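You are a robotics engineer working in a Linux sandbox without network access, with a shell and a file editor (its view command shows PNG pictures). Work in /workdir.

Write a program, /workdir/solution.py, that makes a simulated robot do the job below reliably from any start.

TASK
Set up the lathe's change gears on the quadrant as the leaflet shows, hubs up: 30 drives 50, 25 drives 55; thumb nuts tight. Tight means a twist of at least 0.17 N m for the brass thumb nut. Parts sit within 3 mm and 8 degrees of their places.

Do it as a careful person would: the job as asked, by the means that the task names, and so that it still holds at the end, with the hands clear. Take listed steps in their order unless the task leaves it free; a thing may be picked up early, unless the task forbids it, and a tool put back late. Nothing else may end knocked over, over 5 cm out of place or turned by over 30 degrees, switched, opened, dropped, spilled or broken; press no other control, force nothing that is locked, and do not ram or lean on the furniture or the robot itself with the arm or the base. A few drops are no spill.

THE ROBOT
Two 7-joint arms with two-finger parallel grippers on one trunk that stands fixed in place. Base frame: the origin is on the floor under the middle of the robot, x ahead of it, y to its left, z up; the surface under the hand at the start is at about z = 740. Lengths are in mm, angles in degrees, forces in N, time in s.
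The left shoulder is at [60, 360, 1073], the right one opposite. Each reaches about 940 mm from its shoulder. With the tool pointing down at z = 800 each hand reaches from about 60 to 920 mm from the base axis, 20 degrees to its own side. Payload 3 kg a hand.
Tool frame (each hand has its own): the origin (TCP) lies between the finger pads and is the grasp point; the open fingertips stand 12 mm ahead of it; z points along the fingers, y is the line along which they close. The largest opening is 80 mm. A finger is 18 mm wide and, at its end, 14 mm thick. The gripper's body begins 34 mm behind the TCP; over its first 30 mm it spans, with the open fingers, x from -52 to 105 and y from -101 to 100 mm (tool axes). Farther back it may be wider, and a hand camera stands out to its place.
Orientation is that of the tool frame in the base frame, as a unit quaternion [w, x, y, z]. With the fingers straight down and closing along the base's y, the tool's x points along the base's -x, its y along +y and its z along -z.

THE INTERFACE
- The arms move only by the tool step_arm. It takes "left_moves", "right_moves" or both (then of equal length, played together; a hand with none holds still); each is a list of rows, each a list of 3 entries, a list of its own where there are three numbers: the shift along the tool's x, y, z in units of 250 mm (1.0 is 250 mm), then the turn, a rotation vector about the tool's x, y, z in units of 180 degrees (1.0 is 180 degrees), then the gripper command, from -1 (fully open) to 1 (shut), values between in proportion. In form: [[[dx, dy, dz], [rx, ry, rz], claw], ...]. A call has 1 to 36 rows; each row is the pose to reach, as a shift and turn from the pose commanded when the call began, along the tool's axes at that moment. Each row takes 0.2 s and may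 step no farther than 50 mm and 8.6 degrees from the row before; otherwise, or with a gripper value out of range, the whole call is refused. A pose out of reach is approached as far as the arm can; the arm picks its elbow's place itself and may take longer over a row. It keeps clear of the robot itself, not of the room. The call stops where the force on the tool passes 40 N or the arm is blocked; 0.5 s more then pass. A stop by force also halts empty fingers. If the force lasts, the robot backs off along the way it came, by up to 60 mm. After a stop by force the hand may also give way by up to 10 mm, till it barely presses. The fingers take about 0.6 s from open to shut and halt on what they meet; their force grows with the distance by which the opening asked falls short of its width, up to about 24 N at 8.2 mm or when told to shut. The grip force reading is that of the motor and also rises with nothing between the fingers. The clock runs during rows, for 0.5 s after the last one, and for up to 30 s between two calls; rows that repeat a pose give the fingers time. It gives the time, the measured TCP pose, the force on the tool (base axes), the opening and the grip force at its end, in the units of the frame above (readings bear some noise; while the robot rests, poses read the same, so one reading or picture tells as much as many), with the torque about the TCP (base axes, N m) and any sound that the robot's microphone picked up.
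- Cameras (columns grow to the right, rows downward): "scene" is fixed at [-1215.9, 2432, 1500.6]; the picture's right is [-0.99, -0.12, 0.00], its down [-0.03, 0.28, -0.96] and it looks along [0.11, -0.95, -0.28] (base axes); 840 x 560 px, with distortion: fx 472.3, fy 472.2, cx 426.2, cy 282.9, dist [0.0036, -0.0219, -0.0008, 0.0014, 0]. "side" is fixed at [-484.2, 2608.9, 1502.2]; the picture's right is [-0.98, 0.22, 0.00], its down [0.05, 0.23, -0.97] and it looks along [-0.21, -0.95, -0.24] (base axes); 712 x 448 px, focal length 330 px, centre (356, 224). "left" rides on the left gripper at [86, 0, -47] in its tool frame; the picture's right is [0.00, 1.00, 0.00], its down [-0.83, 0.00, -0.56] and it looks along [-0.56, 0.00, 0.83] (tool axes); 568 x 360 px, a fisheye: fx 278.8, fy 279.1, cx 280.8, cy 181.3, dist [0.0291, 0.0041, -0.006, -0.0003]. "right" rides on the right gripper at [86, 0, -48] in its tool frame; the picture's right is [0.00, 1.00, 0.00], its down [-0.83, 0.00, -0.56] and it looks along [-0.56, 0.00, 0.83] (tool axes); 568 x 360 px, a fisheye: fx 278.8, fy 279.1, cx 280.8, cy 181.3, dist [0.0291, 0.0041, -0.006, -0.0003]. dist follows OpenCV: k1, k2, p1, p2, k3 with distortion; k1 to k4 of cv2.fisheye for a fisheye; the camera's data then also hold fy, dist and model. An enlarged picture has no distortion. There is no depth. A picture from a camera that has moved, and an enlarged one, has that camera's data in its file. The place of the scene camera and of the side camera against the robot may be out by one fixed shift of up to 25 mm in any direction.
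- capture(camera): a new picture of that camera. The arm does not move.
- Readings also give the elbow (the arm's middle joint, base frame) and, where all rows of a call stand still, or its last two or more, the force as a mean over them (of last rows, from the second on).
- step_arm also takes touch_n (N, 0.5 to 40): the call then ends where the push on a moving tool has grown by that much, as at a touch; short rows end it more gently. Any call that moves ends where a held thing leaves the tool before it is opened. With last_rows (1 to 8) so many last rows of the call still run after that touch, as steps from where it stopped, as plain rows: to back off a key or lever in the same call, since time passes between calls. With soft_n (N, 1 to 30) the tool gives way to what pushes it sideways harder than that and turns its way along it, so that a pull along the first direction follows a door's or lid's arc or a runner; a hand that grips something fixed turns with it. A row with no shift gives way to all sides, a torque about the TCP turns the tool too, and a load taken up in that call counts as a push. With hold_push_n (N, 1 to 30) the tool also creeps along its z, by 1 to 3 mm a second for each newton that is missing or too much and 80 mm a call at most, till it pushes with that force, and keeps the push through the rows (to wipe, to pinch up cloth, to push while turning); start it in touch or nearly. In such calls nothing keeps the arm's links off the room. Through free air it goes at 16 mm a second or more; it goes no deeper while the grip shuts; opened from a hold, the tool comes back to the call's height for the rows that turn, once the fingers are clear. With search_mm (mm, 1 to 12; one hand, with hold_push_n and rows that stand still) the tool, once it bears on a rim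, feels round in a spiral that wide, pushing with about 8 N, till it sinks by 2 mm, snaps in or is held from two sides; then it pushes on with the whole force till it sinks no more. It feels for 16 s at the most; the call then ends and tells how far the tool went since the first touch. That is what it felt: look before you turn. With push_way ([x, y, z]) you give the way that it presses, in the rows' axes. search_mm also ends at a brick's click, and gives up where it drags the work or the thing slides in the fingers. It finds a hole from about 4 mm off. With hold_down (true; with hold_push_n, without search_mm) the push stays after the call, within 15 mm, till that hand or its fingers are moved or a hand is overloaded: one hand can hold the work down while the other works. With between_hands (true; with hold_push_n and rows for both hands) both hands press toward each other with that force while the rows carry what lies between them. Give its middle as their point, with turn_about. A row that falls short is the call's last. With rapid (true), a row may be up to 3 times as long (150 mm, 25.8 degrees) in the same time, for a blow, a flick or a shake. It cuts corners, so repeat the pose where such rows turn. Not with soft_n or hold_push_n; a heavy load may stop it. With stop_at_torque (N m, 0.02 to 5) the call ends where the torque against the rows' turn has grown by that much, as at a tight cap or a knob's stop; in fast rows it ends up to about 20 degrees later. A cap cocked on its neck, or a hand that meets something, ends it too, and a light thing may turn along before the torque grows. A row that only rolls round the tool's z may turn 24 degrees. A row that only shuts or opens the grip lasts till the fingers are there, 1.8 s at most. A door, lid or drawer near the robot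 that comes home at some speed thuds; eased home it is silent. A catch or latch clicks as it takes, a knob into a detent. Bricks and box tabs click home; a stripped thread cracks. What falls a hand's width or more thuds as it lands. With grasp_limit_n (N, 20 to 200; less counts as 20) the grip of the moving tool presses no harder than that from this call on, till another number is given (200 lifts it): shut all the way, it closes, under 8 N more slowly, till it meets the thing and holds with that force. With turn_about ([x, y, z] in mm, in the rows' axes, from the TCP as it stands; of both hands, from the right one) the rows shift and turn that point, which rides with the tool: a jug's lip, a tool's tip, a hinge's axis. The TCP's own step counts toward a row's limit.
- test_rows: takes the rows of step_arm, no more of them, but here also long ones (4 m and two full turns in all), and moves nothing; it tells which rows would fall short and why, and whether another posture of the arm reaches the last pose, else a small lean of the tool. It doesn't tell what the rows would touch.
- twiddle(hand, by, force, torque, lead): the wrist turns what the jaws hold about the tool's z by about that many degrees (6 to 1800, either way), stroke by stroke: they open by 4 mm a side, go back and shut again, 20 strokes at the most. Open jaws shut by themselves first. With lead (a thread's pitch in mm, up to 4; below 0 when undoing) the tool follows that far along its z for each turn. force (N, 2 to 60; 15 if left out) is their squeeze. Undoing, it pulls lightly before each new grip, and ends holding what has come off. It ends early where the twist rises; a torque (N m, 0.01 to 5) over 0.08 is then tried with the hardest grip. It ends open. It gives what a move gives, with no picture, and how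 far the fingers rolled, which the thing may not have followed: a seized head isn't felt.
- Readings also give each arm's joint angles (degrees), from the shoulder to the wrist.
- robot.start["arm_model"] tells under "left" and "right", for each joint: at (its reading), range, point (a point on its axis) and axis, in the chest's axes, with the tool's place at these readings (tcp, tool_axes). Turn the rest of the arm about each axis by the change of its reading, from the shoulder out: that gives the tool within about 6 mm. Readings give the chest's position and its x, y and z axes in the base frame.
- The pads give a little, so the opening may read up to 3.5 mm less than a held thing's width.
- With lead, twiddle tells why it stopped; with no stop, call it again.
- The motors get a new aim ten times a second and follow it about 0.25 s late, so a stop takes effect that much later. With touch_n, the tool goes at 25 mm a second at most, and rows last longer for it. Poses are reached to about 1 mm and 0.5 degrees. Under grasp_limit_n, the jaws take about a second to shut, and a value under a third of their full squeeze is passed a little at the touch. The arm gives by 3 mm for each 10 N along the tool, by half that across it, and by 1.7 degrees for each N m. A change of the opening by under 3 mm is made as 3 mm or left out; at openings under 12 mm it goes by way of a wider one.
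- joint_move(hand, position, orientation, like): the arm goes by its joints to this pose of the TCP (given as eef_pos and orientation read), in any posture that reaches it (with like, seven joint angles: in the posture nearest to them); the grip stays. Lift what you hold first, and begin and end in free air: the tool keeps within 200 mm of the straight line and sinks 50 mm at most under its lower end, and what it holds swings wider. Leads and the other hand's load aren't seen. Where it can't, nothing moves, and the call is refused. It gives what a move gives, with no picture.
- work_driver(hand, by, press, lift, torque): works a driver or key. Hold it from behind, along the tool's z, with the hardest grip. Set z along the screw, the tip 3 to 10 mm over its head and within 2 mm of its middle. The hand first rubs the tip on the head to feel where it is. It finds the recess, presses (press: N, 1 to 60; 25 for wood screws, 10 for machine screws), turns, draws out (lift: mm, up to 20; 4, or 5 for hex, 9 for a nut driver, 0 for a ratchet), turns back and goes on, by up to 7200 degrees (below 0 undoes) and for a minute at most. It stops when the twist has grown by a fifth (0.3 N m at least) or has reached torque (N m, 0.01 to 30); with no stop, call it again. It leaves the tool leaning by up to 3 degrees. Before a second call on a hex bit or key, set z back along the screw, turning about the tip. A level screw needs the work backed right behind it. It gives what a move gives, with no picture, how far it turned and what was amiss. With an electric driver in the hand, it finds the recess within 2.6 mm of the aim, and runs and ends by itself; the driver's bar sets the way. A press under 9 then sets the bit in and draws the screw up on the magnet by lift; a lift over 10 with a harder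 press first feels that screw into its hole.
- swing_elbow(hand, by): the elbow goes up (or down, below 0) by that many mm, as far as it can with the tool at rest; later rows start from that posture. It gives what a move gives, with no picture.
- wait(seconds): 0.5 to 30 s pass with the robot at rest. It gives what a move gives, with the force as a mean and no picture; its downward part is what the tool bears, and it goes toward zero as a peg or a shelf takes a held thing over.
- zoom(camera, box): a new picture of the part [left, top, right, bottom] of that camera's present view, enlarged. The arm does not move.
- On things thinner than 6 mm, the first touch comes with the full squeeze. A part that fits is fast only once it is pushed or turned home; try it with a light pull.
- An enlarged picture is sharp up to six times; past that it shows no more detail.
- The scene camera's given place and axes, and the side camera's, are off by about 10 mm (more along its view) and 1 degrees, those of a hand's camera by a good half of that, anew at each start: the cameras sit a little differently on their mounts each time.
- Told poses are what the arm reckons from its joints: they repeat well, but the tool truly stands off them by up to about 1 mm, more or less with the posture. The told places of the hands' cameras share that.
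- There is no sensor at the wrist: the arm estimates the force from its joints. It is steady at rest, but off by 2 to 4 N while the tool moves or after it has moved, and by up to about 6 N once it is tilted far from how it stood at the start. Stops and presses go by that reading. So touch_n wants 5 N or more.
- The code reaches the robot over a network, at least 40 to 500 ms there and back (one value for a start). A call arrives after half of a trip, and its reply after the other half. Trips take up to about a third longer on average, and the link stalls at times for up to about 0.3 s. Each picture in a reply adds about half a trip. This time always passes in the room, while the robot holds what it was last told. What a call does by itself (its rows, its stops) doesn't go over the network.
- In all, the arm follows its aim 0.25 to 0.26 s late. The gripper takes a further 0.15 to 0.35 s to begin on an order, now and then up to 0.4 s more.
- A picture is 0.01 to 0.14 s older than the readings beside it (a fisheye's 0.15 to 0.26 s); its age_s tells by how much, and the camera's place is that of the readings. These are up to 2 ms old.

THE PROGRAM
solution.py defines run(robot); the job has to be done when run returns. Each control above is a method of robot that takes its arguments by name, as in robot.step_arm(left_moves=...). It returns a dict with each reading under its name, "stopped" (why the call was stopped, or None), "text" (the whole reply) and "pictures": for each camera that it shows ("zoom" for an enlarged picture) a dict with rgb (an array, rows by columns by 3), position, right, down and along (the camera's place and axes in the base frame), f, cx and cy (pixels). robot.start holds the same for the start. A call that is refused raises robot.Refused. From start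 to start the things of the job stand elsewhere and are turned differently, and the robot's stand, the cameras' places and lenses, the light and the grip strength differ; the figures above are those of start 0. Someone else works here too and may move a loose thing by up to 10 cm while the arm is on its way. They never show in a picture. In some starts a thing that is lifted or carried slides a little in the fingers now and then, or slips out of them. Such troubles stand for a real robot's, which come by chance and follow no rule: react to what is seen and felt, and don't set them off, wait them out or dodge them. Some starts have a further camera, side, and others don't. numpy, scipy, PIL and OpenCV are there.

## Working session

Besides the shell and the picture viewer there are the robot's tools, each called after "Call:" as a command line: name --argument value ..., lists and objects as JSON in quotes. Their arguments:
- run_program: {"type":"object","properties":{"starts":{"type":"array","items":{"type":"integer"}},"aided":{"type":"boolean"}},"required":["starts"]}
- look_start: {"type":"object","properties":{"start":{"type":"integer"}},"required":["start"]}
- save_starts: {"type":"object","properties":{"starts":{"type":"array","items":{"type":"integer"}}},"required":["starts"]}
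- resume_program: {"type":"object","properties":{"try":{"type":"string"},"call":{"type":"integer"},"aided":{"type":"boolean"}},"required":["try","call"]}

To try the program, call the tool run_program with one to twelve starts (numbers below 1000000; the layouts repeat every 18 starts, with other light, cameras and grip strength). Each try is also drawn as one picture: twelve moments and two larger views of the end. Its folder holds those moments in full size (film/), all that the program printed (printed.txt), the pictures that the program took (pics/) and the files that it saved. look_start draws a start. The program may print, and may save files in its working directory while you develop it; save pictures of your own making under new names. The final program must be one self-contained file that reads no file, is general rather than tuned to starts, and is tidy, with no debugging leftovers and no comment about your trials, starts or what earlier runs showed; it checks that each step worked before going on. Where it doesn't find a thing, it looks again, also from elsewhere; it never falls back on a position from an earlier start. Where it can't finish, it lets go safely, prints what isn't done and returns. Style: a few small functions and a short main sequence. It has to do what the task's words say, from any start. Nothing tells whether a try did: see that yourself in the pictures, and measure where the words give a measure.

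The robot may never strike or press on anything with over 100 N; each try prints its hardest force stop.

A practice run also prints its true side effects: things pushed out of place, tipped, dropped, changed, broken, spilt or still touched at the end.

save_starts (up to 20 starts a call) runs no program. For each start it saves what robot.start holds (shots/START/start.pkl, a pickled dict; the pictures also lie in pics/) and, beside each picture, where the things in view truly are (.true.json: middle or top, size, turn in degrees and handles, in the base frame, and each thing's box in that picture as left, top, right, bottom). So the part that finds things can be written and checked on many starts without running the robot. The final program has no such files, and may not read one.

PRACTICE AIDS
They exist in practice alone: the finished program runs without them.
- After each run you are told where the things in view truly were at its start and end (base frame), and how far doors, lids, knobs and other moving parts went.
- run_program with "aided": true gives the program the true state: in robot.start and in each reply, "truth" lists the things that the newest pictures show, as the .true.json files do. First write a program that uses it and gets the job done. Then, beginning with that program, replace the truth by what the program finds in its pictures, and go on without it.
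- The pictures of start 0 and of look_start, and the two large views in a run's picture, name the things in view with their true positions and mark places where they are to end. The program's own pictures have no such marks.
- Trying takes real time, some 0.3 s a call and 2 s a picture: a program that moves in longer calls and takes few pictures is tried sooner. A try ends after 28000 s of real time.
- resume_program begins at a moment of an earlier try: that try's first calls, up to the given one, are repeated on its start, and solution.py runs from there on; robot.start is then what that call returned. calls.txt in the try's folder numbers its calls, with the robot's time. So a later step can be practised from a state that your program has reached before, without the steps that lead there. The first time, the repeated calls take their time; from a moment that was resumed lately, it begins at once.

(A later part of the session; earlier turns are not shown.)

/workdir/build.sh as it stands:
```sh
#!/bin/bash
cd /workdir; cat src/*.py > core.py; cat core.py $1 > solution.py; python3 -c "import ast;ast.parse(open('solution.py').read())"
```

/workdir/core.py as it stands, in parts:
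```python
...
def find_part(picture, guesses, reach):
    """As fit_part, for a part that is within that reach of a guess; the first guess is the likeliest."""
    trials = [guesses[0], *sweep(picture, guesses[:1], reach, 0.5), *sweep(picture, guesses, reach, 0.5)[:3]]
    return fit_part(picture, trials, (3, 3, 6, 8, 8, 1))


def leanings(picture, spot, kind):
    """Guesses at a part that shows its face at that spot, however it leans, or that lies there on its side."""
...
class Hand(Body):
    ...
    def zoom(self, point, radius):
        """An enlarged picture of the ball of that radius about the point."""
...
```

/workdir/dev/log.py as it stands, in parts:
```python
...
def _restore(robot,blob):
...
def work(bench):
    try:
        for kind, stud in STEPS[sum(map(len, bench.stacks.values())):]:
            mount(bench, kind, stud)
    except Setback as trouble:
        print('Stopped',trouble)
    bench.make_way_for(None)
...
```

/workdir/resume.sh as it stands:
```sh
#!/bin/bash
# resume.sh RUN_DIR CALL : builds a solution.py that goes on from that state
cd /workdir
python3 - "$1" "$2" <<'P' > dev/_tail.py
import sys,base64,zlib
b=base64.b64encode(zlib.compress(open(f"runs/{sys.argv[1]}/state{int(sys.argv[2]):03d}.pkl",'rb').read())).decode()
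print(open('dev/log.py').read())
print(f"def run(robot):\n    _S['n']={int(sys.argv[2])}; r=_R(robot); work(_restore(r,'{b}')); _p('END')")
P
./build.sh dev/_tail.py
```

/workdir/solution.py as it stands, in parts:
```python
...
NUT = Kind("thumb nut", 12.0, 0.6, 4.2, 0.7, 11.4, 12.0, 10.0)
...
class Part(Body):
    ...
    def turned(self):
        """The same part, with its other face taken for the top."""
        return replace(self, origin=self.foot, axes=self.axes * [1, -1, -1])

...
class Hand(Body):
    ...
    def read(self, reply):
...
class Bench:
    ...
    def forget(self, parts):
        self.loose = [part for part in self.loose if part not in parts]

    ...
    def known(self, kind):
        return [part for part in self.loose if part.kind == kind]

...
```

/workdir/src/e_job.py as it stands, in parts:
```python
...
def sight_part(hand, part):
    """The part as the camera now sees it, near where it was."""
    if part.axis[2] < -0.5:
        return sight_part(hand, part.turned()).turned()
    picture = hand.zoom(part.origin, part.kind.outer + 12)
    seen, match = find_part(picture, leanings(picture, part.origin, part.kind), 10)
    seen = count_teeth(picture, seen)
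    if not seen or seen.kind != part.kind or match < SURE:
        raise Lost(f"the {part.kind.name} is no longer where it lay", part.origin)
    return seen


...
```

```bash
cd /workdir; head -8 runs/031_start8/printed.txt | cut -c1-170; ./resume.sh 026_start8 241; python3 - <<'P'
s=open('solution.py').read()
s=s.replace("work(_restore(r,","trial(_restore(r,")
s+='''
def trial(b):
    nuts=b.known(NUT); b.forget(nuts); b.loose+=[n.turned() for n in nuts[:1]]
    f=set_aside
    work(b)
'''
open('solution.py','w').write(s)
P
tail -8 solution.py | cut -c1-120
```

```text
[241 0s] == STEP thumb nut middle
[243 681s]   fit thumb nut [542.44 114.69 760.73] ax [-0.   -0.02  1.  ] ph 0.1 0.86
[246 687s] feel 0.6 [542.44 114.64 763.32] off [0.26 0.46 0.28] F [-2.0, 0.3, -0.6]
[248 691s] picked right yaw 84 pitch 0 w 23.1 thumb nut [0.43 0.21 2.87] ax [ 0.02  0.   -1.  ] ph -96.0
[249 691s]   fit thumb nut [542.32 113.97 863.86] ax [0. 0. 1.] ph -0.3 0.86
[249 691s] hold thumb nut [ 0.5  -0.28  2.34] ax [-0. -0. -1.] ph -96.0 w 23.1
[249 691s] plan_place 0
[251 696s] sight [ 0.01 -0.31 -0.24] -0.17

def run(robot):
    _S['n']=241; r=_R(robot); trial(_restore(r,'eJx8vUmQJGl6nte19QxESlgpDgASgjRaAFIisRGY6arKzMjY93D38H3fYt/3PTKzumcAWJtp

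def trial(b):
    nuts=b.known(NUT); b.forget(nuts); b.loose+=[n.turned() for n in nuts[:1]]
    f=set_aside
    work(b)
```

Call:
resume_program --try "026_start8" --call 241

```text
start 8: the program ran to its end; ended at 1635 s after 158 calls; force stops 0; side effects: none; picture: runs/032_start8/film.png
truly, at the start (base frame, mm): twenty five tooth gear middle [777.0, -125.0, 757.0], turned 101.0 degrees; thirty tooth gear middle [739.0, 266.0, 757.0], turned -165.0 degrees; fifty tooth gear middle [720.0, 358.0, 757.0], turned 103.0 degrees; fifty five tooth gear middle [769.0, -253.0, 757.0], turned 167.0 degrees; bronze spacer middle [781.0, 105.0, 757.0], turned 77.0 degrees; bronze spacer middle [634.0, 359.0, 757.0], turned 103.0 degrees; black stud washer middle [585.0, 260.0, 759.0], turned -90.0 degrees; black stud washer middle [585.0, 200.0, 759.0], turned -90.0 degrees; black stud washer middle [585.0, 140.0, 759.0], turned -90.0 degrees; brass thumb nut middle [542.0, 112.0, 755.0], turned 119.0 degrees; brass thumb nut middle [506.0, -70.0, 746.0], turned -43.0 degrees; brass thumb nut middle [543.0, 56.0, 755.0], turned 40.0 degrees; forty tooth gear middle [645.0, -195.0, 757.0], turned -90.0 degrees; gear quadrant middle [690.0, 55.0, 790.0], turned -90.0 degrees; gear kit board middle [670.0, 55.0, 751.0], turned -90.0 degrees
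truly, at the end (base frame, mm): twenty five tooth gear middle [704.0, 55.0, 806.0], turned 79.0 degrees; thirty tooth gear middle [683.0, 101.0, 789.0], turned -158.0 degrees; fifty tooth gear middle [704.0, 55.0, 789.0], turned 52.0 degrees; fifty five tooth gear middle [682.0, 10.0, 806.0], turned 169.0 degrees; bronze spacer middle [683.0, 101.0, 806.0], turned 97.0 degrees; black stud washer middle [682.0, 9.0, 817.0], turned -79.0 degrees; black stud washer middle [704.0, 55.0, 817.0], turned 102.0 degrees; black stud washer middle [683.0, 101.0, 817.0], turned -140.0 degrees; brass thumb nut middle [682.0, 10.0, 825.0], turned 68.0 degrees; brass thumb nut middle [683.0, 101.0, 825.0], turned -69.0 degrees; brass thumb nut middle [704.0, 55.0, 825.0], turned -47.0 degrees; forty tooth gear middle [645.0, -195.0, 757.0], turned -90.0 degrees; yellow duster middle [678.0, 525.0, 766.0], its own corners [[653.0, 480.0, 741.0], [568.0, 539.0, 744.0], [713.0, 518.0, 810.0], [729.0, 438.0, 747.0]], 19% lying open; gear leaflet middle [928.0, 18.0, 873.0], turned -90.0 degrees; gear quadrant middle [690.0, 55.0, 790.0], turned -91.0 degrees
cked right yaw 0 pitch -24 w 23.0 thumb nut [1.87 0.03 5.03] ax [ 0.91  0.02 -0.42] ph 162.8
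Trying again: the thumb nut has to be turned up.
[358 1339s] plan_place 0
[359 1340s]    * step_arm right [432.0, -90.4, 866.2] [-2.2, -1.2, -1.2] 0.0 stopped in row 6 (right hand): the held thing left the tool; the commanded pose is now the ['heard: thud']
Trying again: the thumb nut is not between the fingers.
[362 1342s]   id [459.5 -94.4 760. ] thumb nut [461.98 -93.42 754.25] ax [0.02 0.03 1.  ] ph -0.0
[364 1348s]   fit None 0.0
[366 1351s]   fit None 0.0
[366 1351s] INSPECT leadscrew thumb nut None
[369 1360s]   fit thumb nut [461.49 -94.19 752.55] ax [ 0. -0.  1.] ph -0.0 0.86
[372 1366s] feel 0.4 [461.49 -94.19 754.96] off [-0.29 -0.11 -0.26] F [0.6, 0.6, 2.5]
[374 1371s] picked left yaw -48 pitch 0 w 23.0 thumb nut [-0.1   0.28  2.15] ax [-0.  0. -1.] ph 132.2
[375 1371s]   fit thumb nut [460.7  -94.61 863.83] ax [0.01 0.   1.  ] ph -0.4 0.86
[375 1371s] hold thumb nut [-0.59 -0.26  2.26] ax [-0.    0.01 -1.  ] ph 132.2 w 23.0
[375 1371s] plan_place 0
[377 1375s] sight [0.   0.02 0.05] -0.38
[378 1375s]   fit thumb nut [682.6    9.56 863.78] ax [-0.01  0.01  1.  ] ph 47.5 0.87
[378 1375s] hold thumb nut [-0.39 -0.24  2.13] ax [-0.    0.01 -1.  ] ph 132.2 w 23.0
[380 1380s]    * step_arm left [681.8, 9.6, 841.4] [3.2, 1.3, 1.4] 22.7 stopped in row 7 (left hand): the force on the tool changed by as much as was asked; the c []
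[380 1380s] feel 2.6 [682.23   9.84 838.85] off [-0.43 -0.24  2.55] F [3.2, 1.3, 1.4]
[381 1441s]    * twiddle left [682.4, 9.2, 838.1] [0.0, 2.0, 1.0] 35.8  [] {'hand': 'left', 'by': 1100, 'torque': 0.1, 'lead': 1.25} 960.0
[382 1508s]    * twiddle left [682.4, 9.3, 834.4] [1.6, 0.8, 0.7] 35.8  [] {'hand': 'left', 'by': 1100, 'torque': 0.1, 'lead': 1.25} 900.0
[383 1544s]    * twiddle left [682.5, 9.7, 834.0] [1.2, 2.1, 0.2] 35.8 the twist at the wrist rose to the torque asked for [] {'hand': 'left', 'by': 1100, 'torque': 0.1, 'lead': 1.25} 285.0
[384 1552s]    * twiddle left [682.4, 9.5, 834.1] [1.4, 3.1, 2.0] 35.8  [] {'hand': 'left', 'by': 60, 'torque': 0.27} 60.0
[394 1614s] wring [683.    8.8 833.8]
[395 1626s]    * twiddle left [683.4, 8.9, 834.0] [0.9, 1.6, 0.3] 35.8 the twist at the wrist rose to the torque asked for [] {'hand': 'left', 'by': 40, 'torque': 0.18} 2.0
[398 1630s]   fit thumb nut [682.8    9.3  831.55] ax [-0.01  0.    1.  ] ph -0.0 0.87
[398 1630s] INSPECT leadscrew thumb nut [-0.03 -0.15  1.08]
[399 1634s] END
```

```bash
cd /workdir && grep -v -E "fit None|INSPECT.*None|hold |sight|plan_place" runs/032_start8/printed.txt | sed -n '1,62p' | cut -c1-170
```

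```text
[241 0s] == STEP thumb nut middle
[243 657s]   fit thumb nut [542.28 112.91 761.04] ax [ 0.01 -0.    1.  ] ph -0.0 0.9
[246 663s] feel 0.4 [542.21 112.96 766.44] off [ 0.09  0.04 -0.44] F [-0.5, -1.4, -1.3]
[248 668s] picked right yaw 76 pitch -24 w 22.7 thumb nut [ 6.99  0.15 15.45] ax [0.41 0.01 0.91] ph -102.6
Trying again: the thumb nut has to be turned up.
[251 677s] feel 0.7 [440.17 -90.08 755.56] off [ 0.63 -0.02  0.34] F [0.2, 0.6, -0.3]
[253 681s] aside 0 48 thumb nut [423.72 -89.93 752.  ] ax [-1.    0.01  0.  ] ph -90.6
[259 692s]   fit thumb nut [427.67 -86.45 752.35] ax [-1.    0.02  0.01] ph 86.5 0.82
[262 698s] feel 0.3 [427.67 -86.45 757.88] off [-0.17 -0.15 -0.18] F [-1.5, -0.5, -0.4]
[264 702s] picked right yaw 0 pitch -24 w 23.2 thumb nut [2.04 0.15 4.95] ax [ 0.91  0.02 -0.41] ph 162.5
Trying again: the thumb nut has to be turned up.
[267 710s] feel 1.1 [432.94 -90.06 755.85] off [0.46 0.16 0.95] F [0.0, 0.7, 3.5]
[269 714s] aside 0 48 thumb nut [429.72 -89.9  752.19] ax [-0.    0.02  1.  ] ph 7.4
[275 725s]   fit thumb nut [431.5  -90.65 752.85] ax [-0. -0.  1.] ph -0.0 0.88
[278 731s] feel 0.8 [431.49 -90.66 755.3 ] off [ 0.31  0.26 -0.7 ] F [-2.0, -0.5, -0.4]
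[280 736s] picked right yaw 36 pitch 0 w 23.0 thumb nut [ 0.4  -0.04  1.75] ax [ 0.    0.01 -1.  ] ph -143.9
[281 736s]   fit thumb nut [431.37 -90.37 863.52] ax [-0.    0.01  1.  ] ph -0.0 0.88
[284 741s]   fit thumb nut [704.77  55.46 861.88] ax [0.   0.01 1.  ] ph -36.0 0.83
[286 746s] feel 0.2 [704.2   55.69 839.11] off [ 0.    0.11 -0.11] F [-1.9, -0.4, -0.4]
[287 808s]    * twiddle right [704.2, 55.2, 837.3] [-0.9, -0.9, -0.6] 36.0  [] {'hand': 'right', 'by': 1100, 'torque': 0.1, 'lead': 1.25} 980.0
[288 868s]    * twiddle right [704.3, 55.3, 836.4] [-1.3, -0.4, -0.9] 35.8  [] {'hand': 'right', 'by': 1100, 'torque': 0.1, 'lead': 1.25} 900.0
[289 928s]    * twiddle right [705.1, 55.7, 836.7] [-1.9, -0.1, -0.5] 35.8  [] {'hand': 'right', 'by': 1100, 'torque': 0.1, 'lead': 1.25} 890.0
[290 988s]    * twiddle right [704.8, 54.3, 837.1] [-1.3, 0.7, -0.3] 35.8  [] {'hand': 'right', 'by': 1100, 'torque': 0.1, 'lead': 1.25} 900.0
Trying again: the thumb nut does not bite on the middle stud.
[293 994s]   fit thumb nut [704.19  54.63 832.  ] ax [0. 0. 1.] ph 0.0 0.86
[293 994s] INSPECT middle thumb nut [-0.07 -0.85  1.4 ]
[296 1002s]   fit thumb nut [703.94  54.35 831.88] ax [ 0. -0.  1.] ph 0.0 0.84
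[299 1008s] feel 0.8 [703.9   54.36 837.34] off [ 0.4   0.44 -0.54] F [0.9, 3.2, 1.6]
[301 1011s] picked left yaw -36 pitch -24 w 23.0 thumb nut [ 6.89 -0.56 15.46] ax [0.41 0.   0.91] ph 141.8
Trying again: the thumb nut has to be turned up.
[304 1022s] feel 0.7 [440.11 -89.43 755.58] off [-0.01 -0.07  0.72] F [0.0, 3.4, 5.3]
[306 1026s] aside 0 48 thumb nut [423.72 -90.   751.94] ax [-1.  0. -0.] ph 90.0
[313 1041s]   fit thumb nut [ 427.52 -100.54  752.76] ax [-0.16  0.13  0.98] ph 0.7 0.53
Trying again: the thumb nut is no longer where it lay.
[316 1045s]   id [542.72  56.   760.  ] thumb nut [543.68  56.75 760.61] ax [-0.01 -0.01  1.  ] ph 0.1
[317 1045s]   id [434.72 -98.5  760.  ] thumb nut [ 428.46 -101.61  751.08] ax [-1.    0.01 -0.04] ph 179.7
[323 1063s]   fit thumb nut [543.12  57.01 760.68] ax [ 0.   -0.02  1.  ] ph 0.1 0.88
[326 1070s] feel 0.2 [543.13  56.95 763.28] off [0.17 0.05 0.12] F [-1.7, -0.7, 1.3]
[328 1074s] picked right yaw 80 pitch 0 w 22.8 thumb nut [0.03 0.19 2.72] ax [ 0.02 -0.01 -1.  ] ph -100.1
[329 1074s]   fit thumb nut [542.42  56.96 863.89] ax [-0.01  0.01  1.  ] ph -0.1 0.86
[332 1079s]   fit thumb nut [705.21  55.91 862.18] ax [0. 0. 1.] ph -79.7 0.85
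[334 1083s] feel 2.8 [704.7   55.71 838.88] off [-0.2  -0.21  2.82] F [-3.4, -0.7, 4.9]
[335 1146s]    * twiddle right [704.4, 55.6, 838.9] [-2.3, -0.7, -0.1] 35.8  [] {'hand': 'right', 'by': 1100, 'torque': 0.1, 'lead': 1.25} 980.0
[336 1211s]    * twiddle right [704.3, 55.0, 835.9] [-2.7, 0.3, -0.2] 35.8  [] {'hand': 'right', 'by': 1100, 'torque': 0.1, 'lead': 1.25} 900.0
[337 1246s]    * twiddle right [704.5, 55.0, 834.8] [-1.4, -0.4, -1.3] 35.8 the twist at the wrist rose to the torque asked for [] {'hand': 'right', 'by': 1100, 'torque':
[338 1254s]    * twiddle right [704.3, 55.2, 834.8] [-1.0, -0.3, -1.0] 35.8  [] {'hand': 'right', 'by': 60, 'torque': 0.27} 60.0
[347 1308s] wring [704.3  55.5 834.5]
[348 1320s]    * twiddle right [703.9, 55.9, 834.3] [-1.1, -0.4, -0.5] 35.8 the twist at the wrist rose to the torque asked for [] {'hand': 'right', 'by': 40, 'torque': 0
[351 1324s]   fit thumb nut [704.7   55.37 831.37] ax [-0.01 -0.    1.  ] ph 0.0 0.84
[351 1324s] INSPECT middle thumb nut [ 0.53 -0.08  0.77]
[351 1324s] == STEP thumb nut leadscrew
[353 1328s]   fit thumb nut [ 427.95 -101.48  752.05] ax [-1.    0.01  0.01] ph 84.2 0.83
[356 1334s] feel 0.4 [ 427.95 -101.48  757.5 ] off [-0.35 -0.02 -0.1 ] F [-2.7, -0.3, -0.8]
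[358 1339s] picked right yaw 0 pitch -24 w 23.0 thumb nut [1.87 0.03 5.03] ax [ 0.91  0.02 -0.42] ph 162.8
Trying again: the thumb nut has to be turned up.
[359 1340s]    * step_arm right [432.0, -90.4, 866.2] [-2.2, -1.2, -1.2] 0.0 stopped in row 6 (right hand): the held thing left the tool; the commanded pose is now the ['
Trying again: the thumb nut is not between the fingers.
[362 1342s]   id [459.5 -94.4 760. ] thumb nut [461.98 -93.42 754.25] ax [0.02 0.03 1.  ] ph -0.0
[369 1360s]   fit thumb nut [461.49 -94.19 752.55] ax [ 0. -0.  1.] ph -0.0 0.86
[372 1366s] feel 0.4 [461.49 -94.19 754.96] off [-0.29 -0.11 -0.26] F [0.6, 0.6, 2.5]
[374 1371s] picked left yaw -48 pitch 0 w 23.0 thumb nut [-0.1   0.28  2.15] ax [-0.  0. -1.] ph 132.2
[375 1371s]   fit thumb nut [460.7  -94.61 863.83] ax [0.01 0.   1.  ] ph -0.4 0.86
```

```bash
cd /workdir && python3 - <<'P'
def sub(f,a,b):
    s=open(f).read(); assert s.count(a)==1,(f,a,s.count(a)); open(f,'w').write(s.replace(a,b))
E='src/e_job.py'
sub(E,'''    picture = hand.zoom(part.origin, part.kind.outer + 12)
    seen, match = find_part(picture, leanings(picture, part.origin, part.kind), 10)
''','''    reach = 22 if part.fallen else 10
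    picture = hand.zoom(part.origin, part.kind.outer + reach + 2)
    seen, match = find_part(picture, leanings(picture, part.origin, part.kind), reach)
''')
P
./build.sh dev/log.py
```

```text
(no output)
```

Call:
run_program --starts '[10,11,12,13,14,15,16,17]'

```text
start 10: the program ran to its end; ended at 1224 s after 322 calls; force stops 0; side effects: none; picture: runs/033_start10/film.png
truly, at the start (base frame, mm): twenty five tooth gear middle [683.0, -97.0, 757.0], turned 137.0 degrees; thirty tooth gear middle [835.0, 135.0, 757.0], turned 94.0 degrees; fifty tooth gear middle [783.0, 293.0, 757.0], turned -176.0 degrees; fifty five tooth gear middle [828.0, -207.0, 757.0], turned 178.0 degrees; bronze spacer middle [691.0, 289.0, 757.0], turned 97.0 degrees; bronze spacer middle [660.0, 341.0, 757.0], turned -139.0 degrees; black stud washer middle [635.0, 260.0, 759.0], turned -90.0 degrees; black stud washer middle [635.0, 200.0, 759.0], turned -90.0 degrees; black stud washer middle [635.0, 140.0, 759.0], turned -90.0 degrees; brass thumb nut middle [556.0, 123.0, 746.0], turned -86.0 degrees; brass thumb nut middle [636.0, 40.0, 755.0], turned 15.0 degrees; brass thumb nut middle [566.0, -4.0, 746.0], turned 176.0 degrees; forty tooth gear middle [695.0, -195.0, 757.0], turned -90.0 degrees; gear quadrant middle [740.0, 55.0, 790.0], turned -90.0 degrees; gear kit board middle [720.0, 55.0, 751.0], turned -90.0 degrees; yellow duster middle [728.0, 525.0, 766.0], its own corners [[703.0, 480.0, 741.0], [618.0, 539.0, 744.0], [763.0, 518.0, 810.0], [779.0, 438.0, 747.0]], 19% lying open
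truly, at the end (base frame, mm): twenty five tooth gear middle [753.0, 55.0, 806.0], turned -175.0 degrees; thirty tooth gear middle [733.0, 101.0, 789.0], turned 107.0 degrees; fifty tooth gear middle [753.0, 55.0, 789.0], turned 136.0 degrees; fifty five tooth gear middle [731.0, 10.0, 806.0], turned 173.0 degrees; bronze spacer middle [731.0, 10.0, 789.0], turned 104.0 degrees; bronze spacer middle [733.0, 101.0, 806.0], turned -79.0 degrees; black stud washer middle [731.0, 10.0, 817.0], turned -89.0 degrees; black stud washer middle [732.0, 101.0, 817.0], turned -82.0 degrees; black stud washer middle [753.0, 55.0, 817.0], turned -81.0 degrees; brass thumb nut middle [753.0, 55.0, 825.0], turned -81.0 degrees; brass thumb nut middle [733.0, 101.0, 825.0], turned 31.0 degrees; brass thumb nut middle [731.0, 10.0, 825.0], turned 164.0 degrees; forty tooth gear middle [695.0, -195.0, 757.0], turned -90.0 degrees; yellow duster middle [728.0, 525.0, 766.0], its own corners [[703.0, 480.0, 741.0], [618.0, 539.0, 744.0], [763.0, 518.0, 810.0], [779.0, 438.0, 747.0]], 19% lying open; oak polishing caddy middle [880.0, -251.0, 545.0], turned -90.0 degrees; polishing board middle [880.0, -195.0, 524.0], turned -90.0 degrees
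e twist at the wrist rose to the torque asked for [] {'hand': 'left', 'by': 1100, 'torque': 0.1, 'lead': 1.25} 88.0
[275 841s]    * twiddle left [752.5, 55.1, 834.9] [0.4, -0.6, 1.4] 35.9  [] {'hand': 'left', 'by': 60, 'torque': 0.27} 60.0
[285 901s] wring [753.8  54.9 833.7]
[286 913s]    * twiddle left [754.1, 54.6, 833.8] [-0.1, 2.5, 0.5] 35.9 the twist at the wrist rose to the torque asked for [] {'hand': 'left', 'by': 40, 'torque': 0.18} 2.0
[289 917s]   fit thumb nut [753.66  55.13 831.53] ax [-0.  0.  1.] ph 0.0 0.84
[289 917s] INSPECT middle thumb nut [0.03 0.08 1.04]
[289 917s] == STEP thumb nut leadscrew
[292 926s]   fit thumb nut [565.17  -4.55 752.39] ax [-0.  0.  1.] ph -0.0 0.89
[295 931s] feel 0.8 [565.17  -4.54 754.82] off [ 0.23 -0.66  0.38] F [-0.4, -0.9, 0.5]
[297 936s] picked right yaw 0 pitch 0 w 23.0 thumb nut [0.21 0.65 2.81] ax [ 0.01  0.   -1.  ] ph -179.9
[298 936s]   fit thumb nut [564.96  -5.21 862.  ] ax [-0. -0.  1.] ph -0.0 0.88
[298 936s] hold thumb nut [-0.18  0.19  3.5 ] ax [ 0.01 -0.   -1.  ] ph -179.9 w 23.0
[298 936s] plan_place 0
[300 939s] sight [-0.52  0.08  0.08] -0.52
[301 939s]   fit thumb nut [732.74  10.27 862.71] ax [-0.01 -0.    1.  ] ph 0.0 0.84
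[301 939s] hold thumb nut [-0.13  0.17  3.49] ax [ 0.  0. -1.] ph -179.9 w 23.0
[303 943s] feel 2.8 [731.44   9.63 839.7 ] off [ 0.36 -0.03  2.8 ] F [-2.3, -1.7, 4.4]
[304 1014s]    * twiddle right [731.6, 10.1, 840.0] [-0.4, -1.3, -1.2] 36.3  [] {'hand': 'right', 'by': 1100, 'torque': 0.1, 'lead': 1.25} 980.0
[305 1083s]    * twiddle right [731.6, 9.8, 837.5] [1.1, -2.2, 0.0] 35.9  [] {'hand': 'right', 'by': 1100, 'torque': 0.1, 'lead': 1.25} 900.0
[306 1120s]    * twiddle right [731.8, 9.8, 836.6] [-0.2, -0.9, -0.6] 35.9 the twist at the wrist rose to the torque asked for [] {'hand': 'right', 'by': 1100, 'torque': 0.1, 'lead': 1.25} 261.0
[307 1128s]    * twiddle right [732.0, 9.6, 836.6] [0.1, -1.0, -0.8] 35.9  [] {'hand': 'right', 'by': 60, 'torque': 0.27} 60.0
[316 1181s] wring [731.9   9.5 833.7]
[317 1196s]    * twiddle right [731.7, 9.0, 833.6] [-0.7, 0.2, -0.2] 36.3  [] {'hand': 'right', 'by': 40, 'torque': 0.18} 40.0
[318 1216s]    * twiddle right [732.3, 9.2, 834.0] [0.1, -0.7, -0.8] 37.1 the twist at the wrist rose to the torque asked for [] {'hand': 'right', 'by': 50, 'torque': 0.18} 1.0
[321 1220s]   fit thumb nut [731.66   9.96 831.06] ax [-0.01 -0.    1.  ] ph -0.0 0.86
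[321 1220s] INSPECT leadscrew thumb nut [-0.66  0.36  1.14]
[322 1224s] END cpu 76

start 11: the program ran to its end; ended at 1197 s after 305 calls; force stops 0; side effects: none; picture: runs/033_start11/film.png
truly, at the start (base frame, mm): twenty five tooth gear middle [644.0, -112.0, 757.0], turned 154.0 degrees; thirty tooth gear middle [758.0, 284.0, 757.0], turned 118.0 degrees; fifty tooth gear middle [719.0, 364.0, 757.0], turned -77.0 degrees; fifty five tooth gear middle [730.0, -239.0, 757.0], turned -79.0 degrees; bronze spacer middle [683.0, 294.0, 757.0], turned -90.0 degrees; bronze spacer middle [603.0, 355.0, 757.0], turned 34.0 degrees; black stud washer middle [585.0, 260.0, 759.0], turned -90.0 degrees; black stud washer middle [585.0, 200.0, 759.0], turned -90.0 degrees; black stud washer middle [585.0, 140.0, 759.0], turned -90.0 degrees; brass thumb nut middle [536.0, 84.0, 755.0], turned 165.0 degrees; brass thumb nut middle [499.0, -56.0, 746.0], turned -162.0 degrees; brass thumb nut middle [602.0, -24.0, 755.0], turned -93.0 degrees; forty tooth gear middle [645.0, -195.0, 757.0], turned -90.0 degrees; gear quadrant middle [690.0, 55.0, 790.0], turned -90.0 degrees; gear kit board middle [670.0, 55.0, 751.0], turned -90.0 degrees
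truly, at the end (base frame, mm): twenty five tooth gear middle [704.0, 55.0, 806.0], turned 132.0 degrees; thirty tooth gear middle [683.0, 101.0, 789.0], turned 125.0 degrees; fifty tooth gear middle [704.0, 55.0, 789.0], turned -133.0 degrees; fifty five tooth gear middle [683.0, 10.0, 806.0], turned -77.0 degrees; bronze spacer middle [682.0, 10.0, 789.0], turned -81.0 degrees; bronze spacer middle [683.0, 101.0, 806.0], turned 34.0 degrees; black stud washer middle [683.0, 10.0, 817.0], turned -78.0 degrees; black stud washer middle [704.0, 55.0, 817.0], turned -78.0 degrees; black stud washer middle [683.0, 101.0, 817.0], turned -138.0 degrees; brass thumb nut middle [704.0, 55.0, 825.0], turned 103.0 degrees; brass thumb nut middle [683.0, 101.0, 825.0], turned 159.0 degrees; brass thumb nut middle [683.0, 10.0, 825.0], turned -78.0 degrees; forty tooth gear middle [645.0, -195.0, 757.0], turned -90.0 degrees; yellow duster middle [678.0, 525.0, 766.0], its own corners [[653.0, 480.0, 741.0], [568.0, 539.0, 744.0], [713.0, 518.0, 810.0], [729.0, 438.0, 747.0]], 19% lying open; gear leaflet middle [926.0, 25.0, 873.0], turned -92.0 degrees; gear quadrant middle [690.0, 55.0, 790.0], turned -90.0 degrees
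'right', 'by': 1100, 'torque': 0.1, 'lead': 1.25} 890.0
[258 842s]    * twiddle right [704.3, 55.3, 833.1] [-0.2, -0.9, 0.8] 35.9 the twist at the wrist rose to the torque asked for [] {'hand': 'right', 'by': 1100, 'torque': 0.1, 'lead': 1.25} 271.0
[259 850s]    * twiddle right [704.3, 55.2, 833.0] [1.3, 0.6, 0.2] 35.9  [] {'hand': 'right', 'by': 60, 'torque': 0.27} 60.0
[268 903s] wring [704.3  55.2 833.5]
[269 915s]    * twiddle right [704.1, 55.3, 833.5] [0.3, -0.1, 0.8] 35.9 the twist at the wrist rose to the torque asked for [] {'hand': 'right', 'by': 40, 'torque': 0.18} 1.0
[272 919s]   fit thumb nut [704.2   55.35 831.36] ax [-0.01 -0.    1.  ] ph -0.0 0.87
[272 919s] INSPECT middle thumb nut [ 0.26 -0.03  1.16]
[272 919s] == STEP thumb nut leadscrew
[275 928s]   fit thumb nut [602.5  -23.61 762.22] ax [ 0. -0.  1.] ph 0.0 0.87
[278 934s] feel 0.3 [602.51 -23.61 764.64] off [ 0.29 -0.09 -0.14] F [0.4, -0.2, -0.5]
[280 938s] picked left yaw -20 pitch 0 w 22.8 thumb nut [ 0.31 -0.03  2.28] ax [-0.    0.01 -1.  ] ph 160.0
[281 938s]   fit thumb nut [601.97 -23.45 862.97] ax [ 0. -0.  1.] ph -0.0 0.87
[281 938s] hold thumb nut [ 0.23 -0.05  2.73] ax [-0.    0.01 -1.  ] ph 160.0 w 22.8
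[281 938s] plan_place 0
[283 941s] sight [ 0.43 -0.06  0.15] -0.32
[284 941s]   fit thumb nut [683.97  10.04 863.13] ax [0.   0.01 1.  ] ph 19.9 0.86
[284 941s] hold thumb nut [ 0.13 -0.05  2.77] ax [-0.    0.01 -1.  ] ph 160.0 w 22.8
[286 946s] feel 2.5 [683.78   9.99 840.09] off [-0.08 -0.19  2.51] F [-4.8, 2.6, 4.7]
[287 1016s]    * twiddle left [682.9, 9.8, 837.9] [-0.5, 0.5, 0.8] 35.9  [] {'hand': 'left', 'by': 1100, 'torque': 0.1, 'lead': 1.25} 1100.0
[288 1083s]    * twiddle left [682.9, 9.9, 835.1] [-0.9, 0.5, 0.3] 35.9  [] {'hand': 'left', 'by': 1100, 'torque': 0.1, 'lead': 1.25} 940.0
[289 1107s]    * twiddle left [682.9, 9.6, 834.5] [-1.2, 0.5, -0.1] 35.9 the twist at the wrist rose to the torque asked for [] {'hand': 'left', 'by': 1100, 'torque': 0.1, 'lead': 1.25} 87.0
[290 1116s]    * twiddle left [682.8, 9.8, 834.6] [0.6, 0.1, 0.3] 35.9  [] {'hand': 'left', 'by': 60, 'torque': 0.27} 60.0
[300 1177s] wring [683.3   9.5 833.9]
[301 1189s]    * twiddle left [683.4, 9.4, 833.9] [-0.1, 0.7, -0.3] 35.9 the twist at the wrist rose to the torque asked for [] {'hand': 'left', 'by': 40, 'torque': 0.18} 1.0
[304 1193s]   fit thumb nut [683.41   9.84 832.19] ax [-0.  0.  1.] ph 0.0 0.85
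[304 1193s] INSPECT leadscrew thumb nut [-0.02 -0.06  1.22]
[305 1197s] END cpu 60

start 12: the program ran to its end; ended at 1312 s after 341 calls; force stops 0; side effects: none; picture: runs/033_start12/film.png
truly, at the start (base frame, mm): twenty five tooth gear middle [658.0, -227.0, 757.0], turned -79.0 degrees; thirty tooth gear middle [653.0, 180.0, 757.0], turned -89.0 degrees; fifty tooth gear middle [748.0, 196.0, 757.0], turned 96.0 degrees; fifty five tooth gear middle [736.0, -320.0, 757.0], turned 2.0 degrees; bronze spacer middle [667.0, 257.0, 757.0], turned -40.0 degrees; bronze spacer middle [591.0, 222.0, 757.0], turned 63.0 degrees; black stud washer middle [585.0, 160.0, 759.0], turned -90.0 degrees; black stud washer middle [585.0, 100.0, 759.0], turned -90.0 degrees; black stud washer middle [585.0, 40.0, 759.0], turned -90.0 degrees; brass thumb nut middle [505.0, -114.0, 746.0], turned -40.0 degrees; brass thumb nut middle [530.0, 0.0, 752.0], turned -126.0 degrees; brass thumb nut middle [588.0, -258.0, 755.0], turned 136.0 degrees; gear quadrant middle [690.0, -45.0, 790.0], turned -90.0 degrees; gear kit board middle [670.0, -45.0, 751.0], turned -90.0 degrees; gear leaflet middle [925.0, -77.0, 873.0], turned -89.0 degrees; yellow duster middle [678.0, 425.0, 766.0], its own corners [[654.0, 379.0, 741.0], [568.0, 439.0, 744.0], [713.0, 418.0, 810.0], [729.0, 338.0, 747.0]], 19% lying open
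truly, at the end (base frame, mm): twenty five tooth gear middle [703.0, -45.0, 806.0], turned -141.0 degrees; thirty tooth gear middle [683.0, 1.0, 789.0], turned -74.0 degrees; fifty tooth gear middle [704.0, -45.0, 789.0], turned 50.0 degrees; fifty five tooth gear middle [682.0, -90.0, 806.0], turned 7.0 degrees; bronze spacer middle [683.0, 1.0, 806.0], turned -36.0 degrees; bronze spacer middle [682.0, -90.0, 789.0], turned 15.0 degrees; black stud washer middle [703.0, -45.0, 817.0], turned -141.0 degrees; black stud washer middle [682.0, -90.0, 817.0], turned -137.0 degrees; black stud washer middle [683.0, 0.0, 817.0], turned -65.0 degrees; brass thumb nut middle [704.0, -45.0, 825.0], turned -66.0 degrees; brass thumb nut middle [682.0, -90.0, 825.0], turned -106.0 degrees; brass thumb nut middle [683.0, 1.0, 825.0], turned 110.0 degrees; forty tooth gear middle [645.0, -295.0, 757.0], turned -90.0 degrees; yellow duster middle [678.0, 425.0, 766.0], its own corners [[654.0, 379.0, 741.0], [568.0, 439.0, 744.0], [713.0, 418.0, 810.0], [729.0, 338.0, 747.0]], 19% lying open; gear leaflet middle [925.0, -77.0, 873.0], turned -89.0 degrees; gear quadrant middle [690.0, -45.0, 790.0], turned -91.0 degrees
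x [-0.6  0.   0.8] ph 2.0 0.9
[296 1014s] feel 0.9 [521.93  -0.76 759.75] off [-0.73  0.36 -0.35] F [1.0, -0.3, 0.7]
[298 1018s] picked right yaw 0 pitch -24 w 22.4 thumb nut [-1.75 -0.39  3.98] ax [ 0.23  0.01 -0.97] ph 178.0
[299 1018s]   fit thumb nut [525.26  -0.29 862.63] ax [-0.6  0.   0.8] ph 2.4 0.83
[299 1018s] hold thumb nut [-2.31  0.04  5.05] ax [ 0.22 -0.   -0.98] ph 178.0 w 22.4
[299 1018s] plan_place 0
Trying again: the thumb nut needs a better hold.
[299 1018s] plan_place 0
[302 1027s] feel 0.6 [428.54  89.95 756.46] off [0.06 0.15 0.54] F [0.8, 0.8, 1.2]
[304 1030s] aside 0 13 thumb nut [429.68  89.99 752.03] ax [ 0. -0.  1.] ph 2.0
[306 1034s]   fit None 0.0
[308 1037s]   fit None 0.0
[308 1037s] INSPECT leadscrew thumb nut None
[311 1044s]   fit thumb nut [429.41  90.64 753.36] ax [0. 0. 1.] ph -0.0 0.88
[314 1050s] feel 1.0 [429.41  90.64 755.77] off [0.09 0.66 0.73] F [-0.9, -0.5, 0.1]
[316 1055s] picked left yaw -36 pitch 0 w 22.8 thumb nut [-0.3  -0.58  3.14] ax [-0.01  0.   -1.  ] ph 143.6
[317 1055s]   fit thumb nut [430.06  91.16 861.47] ax [0.01 0.01 1.  ] ph 0.0 0.86
[317 1055s] hold thumb nut [-0.54 -0.11  3.73] ax [-0.01  0.01 -1.  ] ph 143.6 w 22.8
[317 1055s] plan_place 0
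[319 1060s] sight [0.43 0.11 0.32] -0.41
[320 1060s]   fit thumb nut [683.42 -90.7  863.21] ax [0.01 0.   1.  ] ph 36.6 0.86
[320 1060s] hold thumb nut [-0.62 -0.12  3.79] ax [-0.01  0.01 -1.  ] ph 143.6 w 22.8
[322 1064s] feel 2.4 [682.08 -90.14 841.06] off [-0.18 -0.06  2.34] F [-2.2, 1.9, 4.1]
[323 1132s]    * twiddle left [682.3, -90.5, 839.6] [0.4, 0.9, 0.4] 37.0  [] {'hand': 'left', 'by': 1100, 'torque': 0.1, 'lead': 1.25} 1100.0
[324 1198s]    * twiddle left [682.3, -90.6, 836.8] [-1.0, -0.1, 1.1] 35.6  [] {'hand': 'left', 'by': 1100, 'torque': 0.1, 'lead': 1.25} 940.0
[325 1222s]    * twiddle left [681.8, -90.8, 836.0] [-1.1, -0.1, 0.3] 35.6 the twist at the wrist rose to the torque asked for [] {'hand': 'left', 'by': 1100, 'torque': 0.1, 'lead': 1.25} 86.0
[326 1230s]    * twiddle left [681.4, -90.6, 836.0] [0.0, 1.4, 1.6] 36.0  [] {'hand': 'left', 'by': 60, 'torque': 0.27} 60.0
[336 1291s] wring [682.6 -90.7 833.8]
[337 1303s]    * twiddle left [682.5, -90.7, 833.7] [0.3, 0.1, 0.9] 35.6 the twist at the wrist rose to the torque asked for [] {'hand': 'left', 'by': 40, 'torque': 0.18} 0.0
[340 1307s]   fit thumb nut [682.08 -90.53 832.03] ax [-0. -0.  1.] ph 0.0 0.86
[340 1307s] INSPECT leadscrew thumb nut [-0.49 -0.03  1.28]
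[341 1312s] END cpu 71

start 13: the program ran to its end; ended at 1288 s after 374 calls; force stops 0; side effects: none; picture: runs/033_start13/film.png
truly, at the start (base frame, mm): twenty five tooth gear middle [713.0, -89.0, 757.0], turned -18.0 degrees; thirty tooth gear middle [774.0, 201.0, 757.0], turned -138.0 degrees; fifty tooth gear middle [586.0, 360.0, 757.0], turned 128.0 degrees; fifty five tooth gear middle [740.0, -195.0, 757.0], turned -90.0 degrees; bronze spacer middle [498.0, 183.0, 748.0], turned -25.0 degrees; bronze spacer middle [752.0, 345.0, 757.0], turned 82.0 degrees; black stud washer middle [585.0, 260.0, 759.0], turned -90.0 degrees; black stud washer middle [585.0, 200.0, 759.0], turned -90.0 degrees; black stud washer middle [585.0, 140.0, 759.0], turned -90.0 degrees; brass thumb nut middle [527.0, -154.0, 751.0], turned 105.0 degrees; brass thumb nut middle [501.0, 87.0, 746.0], turned -99.0 degrees; brass thumb nut middle [507.0, 20.0, 746.0], turned -86.0 degrees; gear quadrant middle [690.0, 55.0, 790.0], turned -90.0 degrees; gear kit board middle [670.0, 55.0, 751.0], turned -90.0 degrees; forty tooth gear middle [645.0, -195.0, 757.0], turned -90.0 degrees; yellow duster middle [678.0, 525.0, 766.0], its own corners [[653.0, 480.0, 741.0], [568.0, 539.0, 744.0], [713.0, 518.0, 810.0], [729.0, 438.0, 747.0]], 19% lying open
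truly, at the end (base frame, mm): twenty five tooth gear middle [703.0, 55.0, 806.0], turned -63.0 degrees; thirty tooth gear middle [683.0, 101.0, 789.0], turned -130.0 degrees; fifty tooth gear middle [703.0, 55.0, 789.0], turned 78.0 degrees; fifty five tooth gear middle [682.0, 10.0, 806.0], turned -94.0 degrees; bronze spacer middle [682.0, 10.0, 789.0], turned -2.0 degrees; bronze spacer middle [683.0, 101.0, 806.0], turned 98.0 degrees; black stud washer middle [682.0, 10.0, 817.0], turned -85.0 degrees; black stud washer middle [703.0, 55.0, 817.0], turned -80.0 degrees; black stud washer middle [682.0, 101.0, 817.0], turned -140.0 degrees; brass thumb nut middle [682.0, 10.0, 825.0], turned 134.0 degrees; brass thumb nut middle [683.0, 101.0, 825.0], turned -80.0 degrees; brass thumb nut middle [704.0, 55.0, 825.0], turned -78.0 degrees; forty tooth gear middle [645.0, -195.0, 757.0], turned -90.0 degrees; yellow duster middle [678.0, 525.0, 766.0], its own corners [[653.0, 480.0, 741.0], [568.0, 539.0, 744.0], [713.0, 518.0, 810.0], [729.0, 438.0, 747.0]], 19% lying open; gear quadrant middle [690.0, 55.0, 790.0], turned -91.0 degrees
 (right hand): the arm was blocked (forearm on something outside); the co ['the right forearm leant on something, up to 20 N']
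Trying again: the right hand met something on its way.
[333 995s]    * step_arm right [674.6, 8.5, 916.4] [0.7, -1.6, 0.0] 36.5  ['the right forearm leant on something, up to 18 N']
[334 995s]   fit None 0.0
[336 998s]   fit None 0.0
[336 998s] INSPECT leadscrew thumb nut None
[337 1002s]    * step_arm right [746.0, -345.0, 877.3] [-0.3, 0.0, -1.3] 36.5 stopped in row 15 (right hand): the arm was blocked (forearm on something outside); the co ['the right forearm leant on something, up to 25 N']
Trying again: the right hand met something on its way.
[339 1006s]   fit None 0.0
[341 1009s]   fit None 0.0
[341 1009s] INSPECT leadscrew thumb nut None
[344 1017s]   fit thumb nut [428.92  74.73 752.7 ] ax [-0. -0.  1.] ph 0.0 0.86
[347 1022s] feel 0.6 [428.92  74.72 755.13] off [ 0.08 -0.52 -0.33] F [0.1, -0.1, 0.8]
[349 1026s] picked left yaw -36 pitch 0 w 22.8 thumb nut [0.37 0.38 2.1 ] ax [ 0. -0. -1.] ph 144.1
[350 1026s]   fit thumb nut [427.49  74.9  863.47] ax [ 0. -0.  1.] ph -0.0 0.85
[350 1026s] hold thumb nut [ 0.45 -0.08  2.53] ax [-0. -0. -1.] ph 144.1 w 22.8
[350 1026s] plan_place 0
[352 1031s] sight [-0.3   0.04 -0.19] -0.31
[353 1031s]   fit thumb nut [682.6    9.62 862.53] ax [-0. -0.  1.] ph 35.6 0.85
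[353 1031s] hold thumb nut [ 0.42 -0.09  2.57] ax [-0. -0. -1.] ph 144.1 w 22.8
[355 1035s] feel 2.6 [682.36   9.76 839.05] off [-0.06 -0.16  2.55] F [-3.7, 1.8, 4.9]
[356 1094s]    * twiddle left [681.9, 9.6, 838.8] [-1.3, 0.8, -1.2] 36.0  [] {'hand': 'left', 'by': 1100, 'torque': 0.1, 'lead': 1.25} 960.0
[357 1156s]    * twiddle left [681.7, 9.6, 836.9] [-1.2, -0.5, -0.1] 35.8  [] {'hand': 'left', 'by': 1100, 'torque': 0.1, 'lead': 1.25} 900.0
[358 1192s]    * twiddle left [681.8, 9.4, 836.0] [-0.8, 1.0, 0.9] 36.0 the twist at the wrist rose to the torque asked for [] {'hand': 'left', 'by': 1100, 'torque': 0.1, 'lead': 1.25} 261.0
[359 1208s]    * twiddle left [681.5, 9.7, 836.2] [-1.2, 0.9, 0.4] 35.8  [] {'hand': 'left', 'by': 60, 'torque': 0.27} 60.0
[369 1268s] wring [682.4   9.2 833.5]
[370 1280s]    * twiddle left [682.2, 9.3, 833.6] [-1.9, 1.8, -0.4] 36.0 the twist at the wrist rose to the torque asked for [] {'hand': 'left', 'by': 40, 'torque': 0.18} 1.0
[373 1284s]   fit thumb nut [681.96   9.59 831.48] ax [-0.  0.  1.] ph 0.0 0.85
[373 1284s] INSPECT leadscrew thumb nut [-0.48 -0.06  1.  ]
[374 1288s] END cpu 75

start 14: the program ran to its end; ended at 1343 s after 360 calls; force stops 0; side effects: none; picture: runs/033_start14/film.png
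truly, at the start (base frame, mm): twenty five tooth gear middle [671.0, -94.0, 757.0], turned -57.0 degrees; thirty tooth gear middle [603.0, 357.0, 757.0], turned -130.0 degrees; fifty tooth gear middle [728.0, 327.0, 757.0], turned -166.0 degrees; fifty five tooth gear middle [753.0, -221.0, 757.0], turned 144.0 degrees; bronze spacer middle [747.0, 181.0, 757.0], turned -94.0 degrees; bronze spacer middle [772.0, 135.0, 757.0], turned 21.0 degrees; black stud washer middle [585.0, 260.0, 759.0], turned -90.0 degrees; black stud washer middle [585.0, 200.0, 759.0], turned -90.0 degrees; black stud washer middle [585.0, 140.0, 759.0], turned -90.0 degrees; brass thumb nut middle [578.0, 13.0, 755.0], turned 14.0 degrees; brass thumb nut middle [595.0, -133.0, 755.0], turned 171.0 degrees; brass thumb nut middle [526.0, -35.0, 751.0], turned -102.0 degrees; forty tooth gear middle [645.0, -195.0, 757.0], turned -90.0 degrees; gear quadrant middle [690.0, 55.0, 790.0], turned -90.0 degrees; gear kit board middle [670.0, 55.0, 751.0], turned -90.0 degrees
truly, at the end (base frame, mm): twenty five tooth gear middle [704.0, 55.0, 806.0], turned -81.0 degrees; thirty tooth gear middle [683.0, 101.0, 789.0], turned -131.0 degrees; fifty tooth gear middle [704.0, 55.0, 789.0], turned 158.0 degrees; fifty five tooth gear middle [682.0, 9.0, 806.0], turned 143.0 degrees; bronze spacer middle [683.0, 101.0, 806.0], turned -15.0 degrees; bronze spacer middle [682.0, 10.0, 789.0], turned 40.0 degrees; black stud washer middle [682.0, 9.0, 817.0], turned -85.0 degrees; black stud washer middle [704.0, 55.0, 817.0], turned -81.0 degrees; black stud washer middle [683.0, 100.0, 817.0], turned -139.0 degrees; brass thumb nut middle [683.0, 101.0, 825.0], turned -27.0 degrees;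 brass thumb nut middle [704.0, 55.0, 825.0], turned 136.0 degrees; brass thumb nut middle [682.0, 10.0, 825.0], turned -75.0 degrees; forty tooth gear middle [645.0, -195.0, 757.0], turned -90.0 degrees; yellow duster middle [678.0, 525.0, 766.0], its own corners [[654.0, 479.0, 741.0], [568.0, 539.0, 744.0], [713.0, 518.0, 810.0], [729.0, 438.0, 747.0]], 19% lying open; gear leaflet middle [930.0, -35.0, 873.0], turned -90.0 degrees; gear quadrant middle [690.0, 55.0, 790.0], turned -91.0 degrees
w 22.7 thumb nut [-0.53 -0.28  3.13] ax [ 0.07 -0.   -1.  ] ph -179.5
[318 1046s]   fit thumb nut [522.42 -35.86 863.06] ax [-0.45 -0.    0.89] ph -0.7 0.87
[318 1046s] hold thumb nut [-0.33 -0.15  3.25] ax [ 0.05 -0.   -1.  ] ph -179.5 w 22.7
[318 1046s] plan_place 0
Trying again: the thumb nut needs a better hold.
[318 1046s] plan_place 0
[321 1055s] feel 0.2 [429.75  90.13 754.3 ] off [-0.05 -0.13  0.2 ] F [0.0, 2.7, -0.7]
[323 1058s] aside 0 3 thumb nut [429.9   89.98 752.04] ax [-0. -0.  1.] ph -0.5
[325 1062s]   fit None 0.0
[327 1065s]   fit None 0.0
[327 1065s] INSPECT leadscrew thumb nut None
[330 1073s]   fit thumb nut [430.02  90.78 753.18] ax [0. 0. 1.] ph -0.0 0.88
[333 1079s] feel 0.7 [430.03  90.79 755.63] off [-0.43  0.41 -0.33] F [0.3, -0.3, 0.1]
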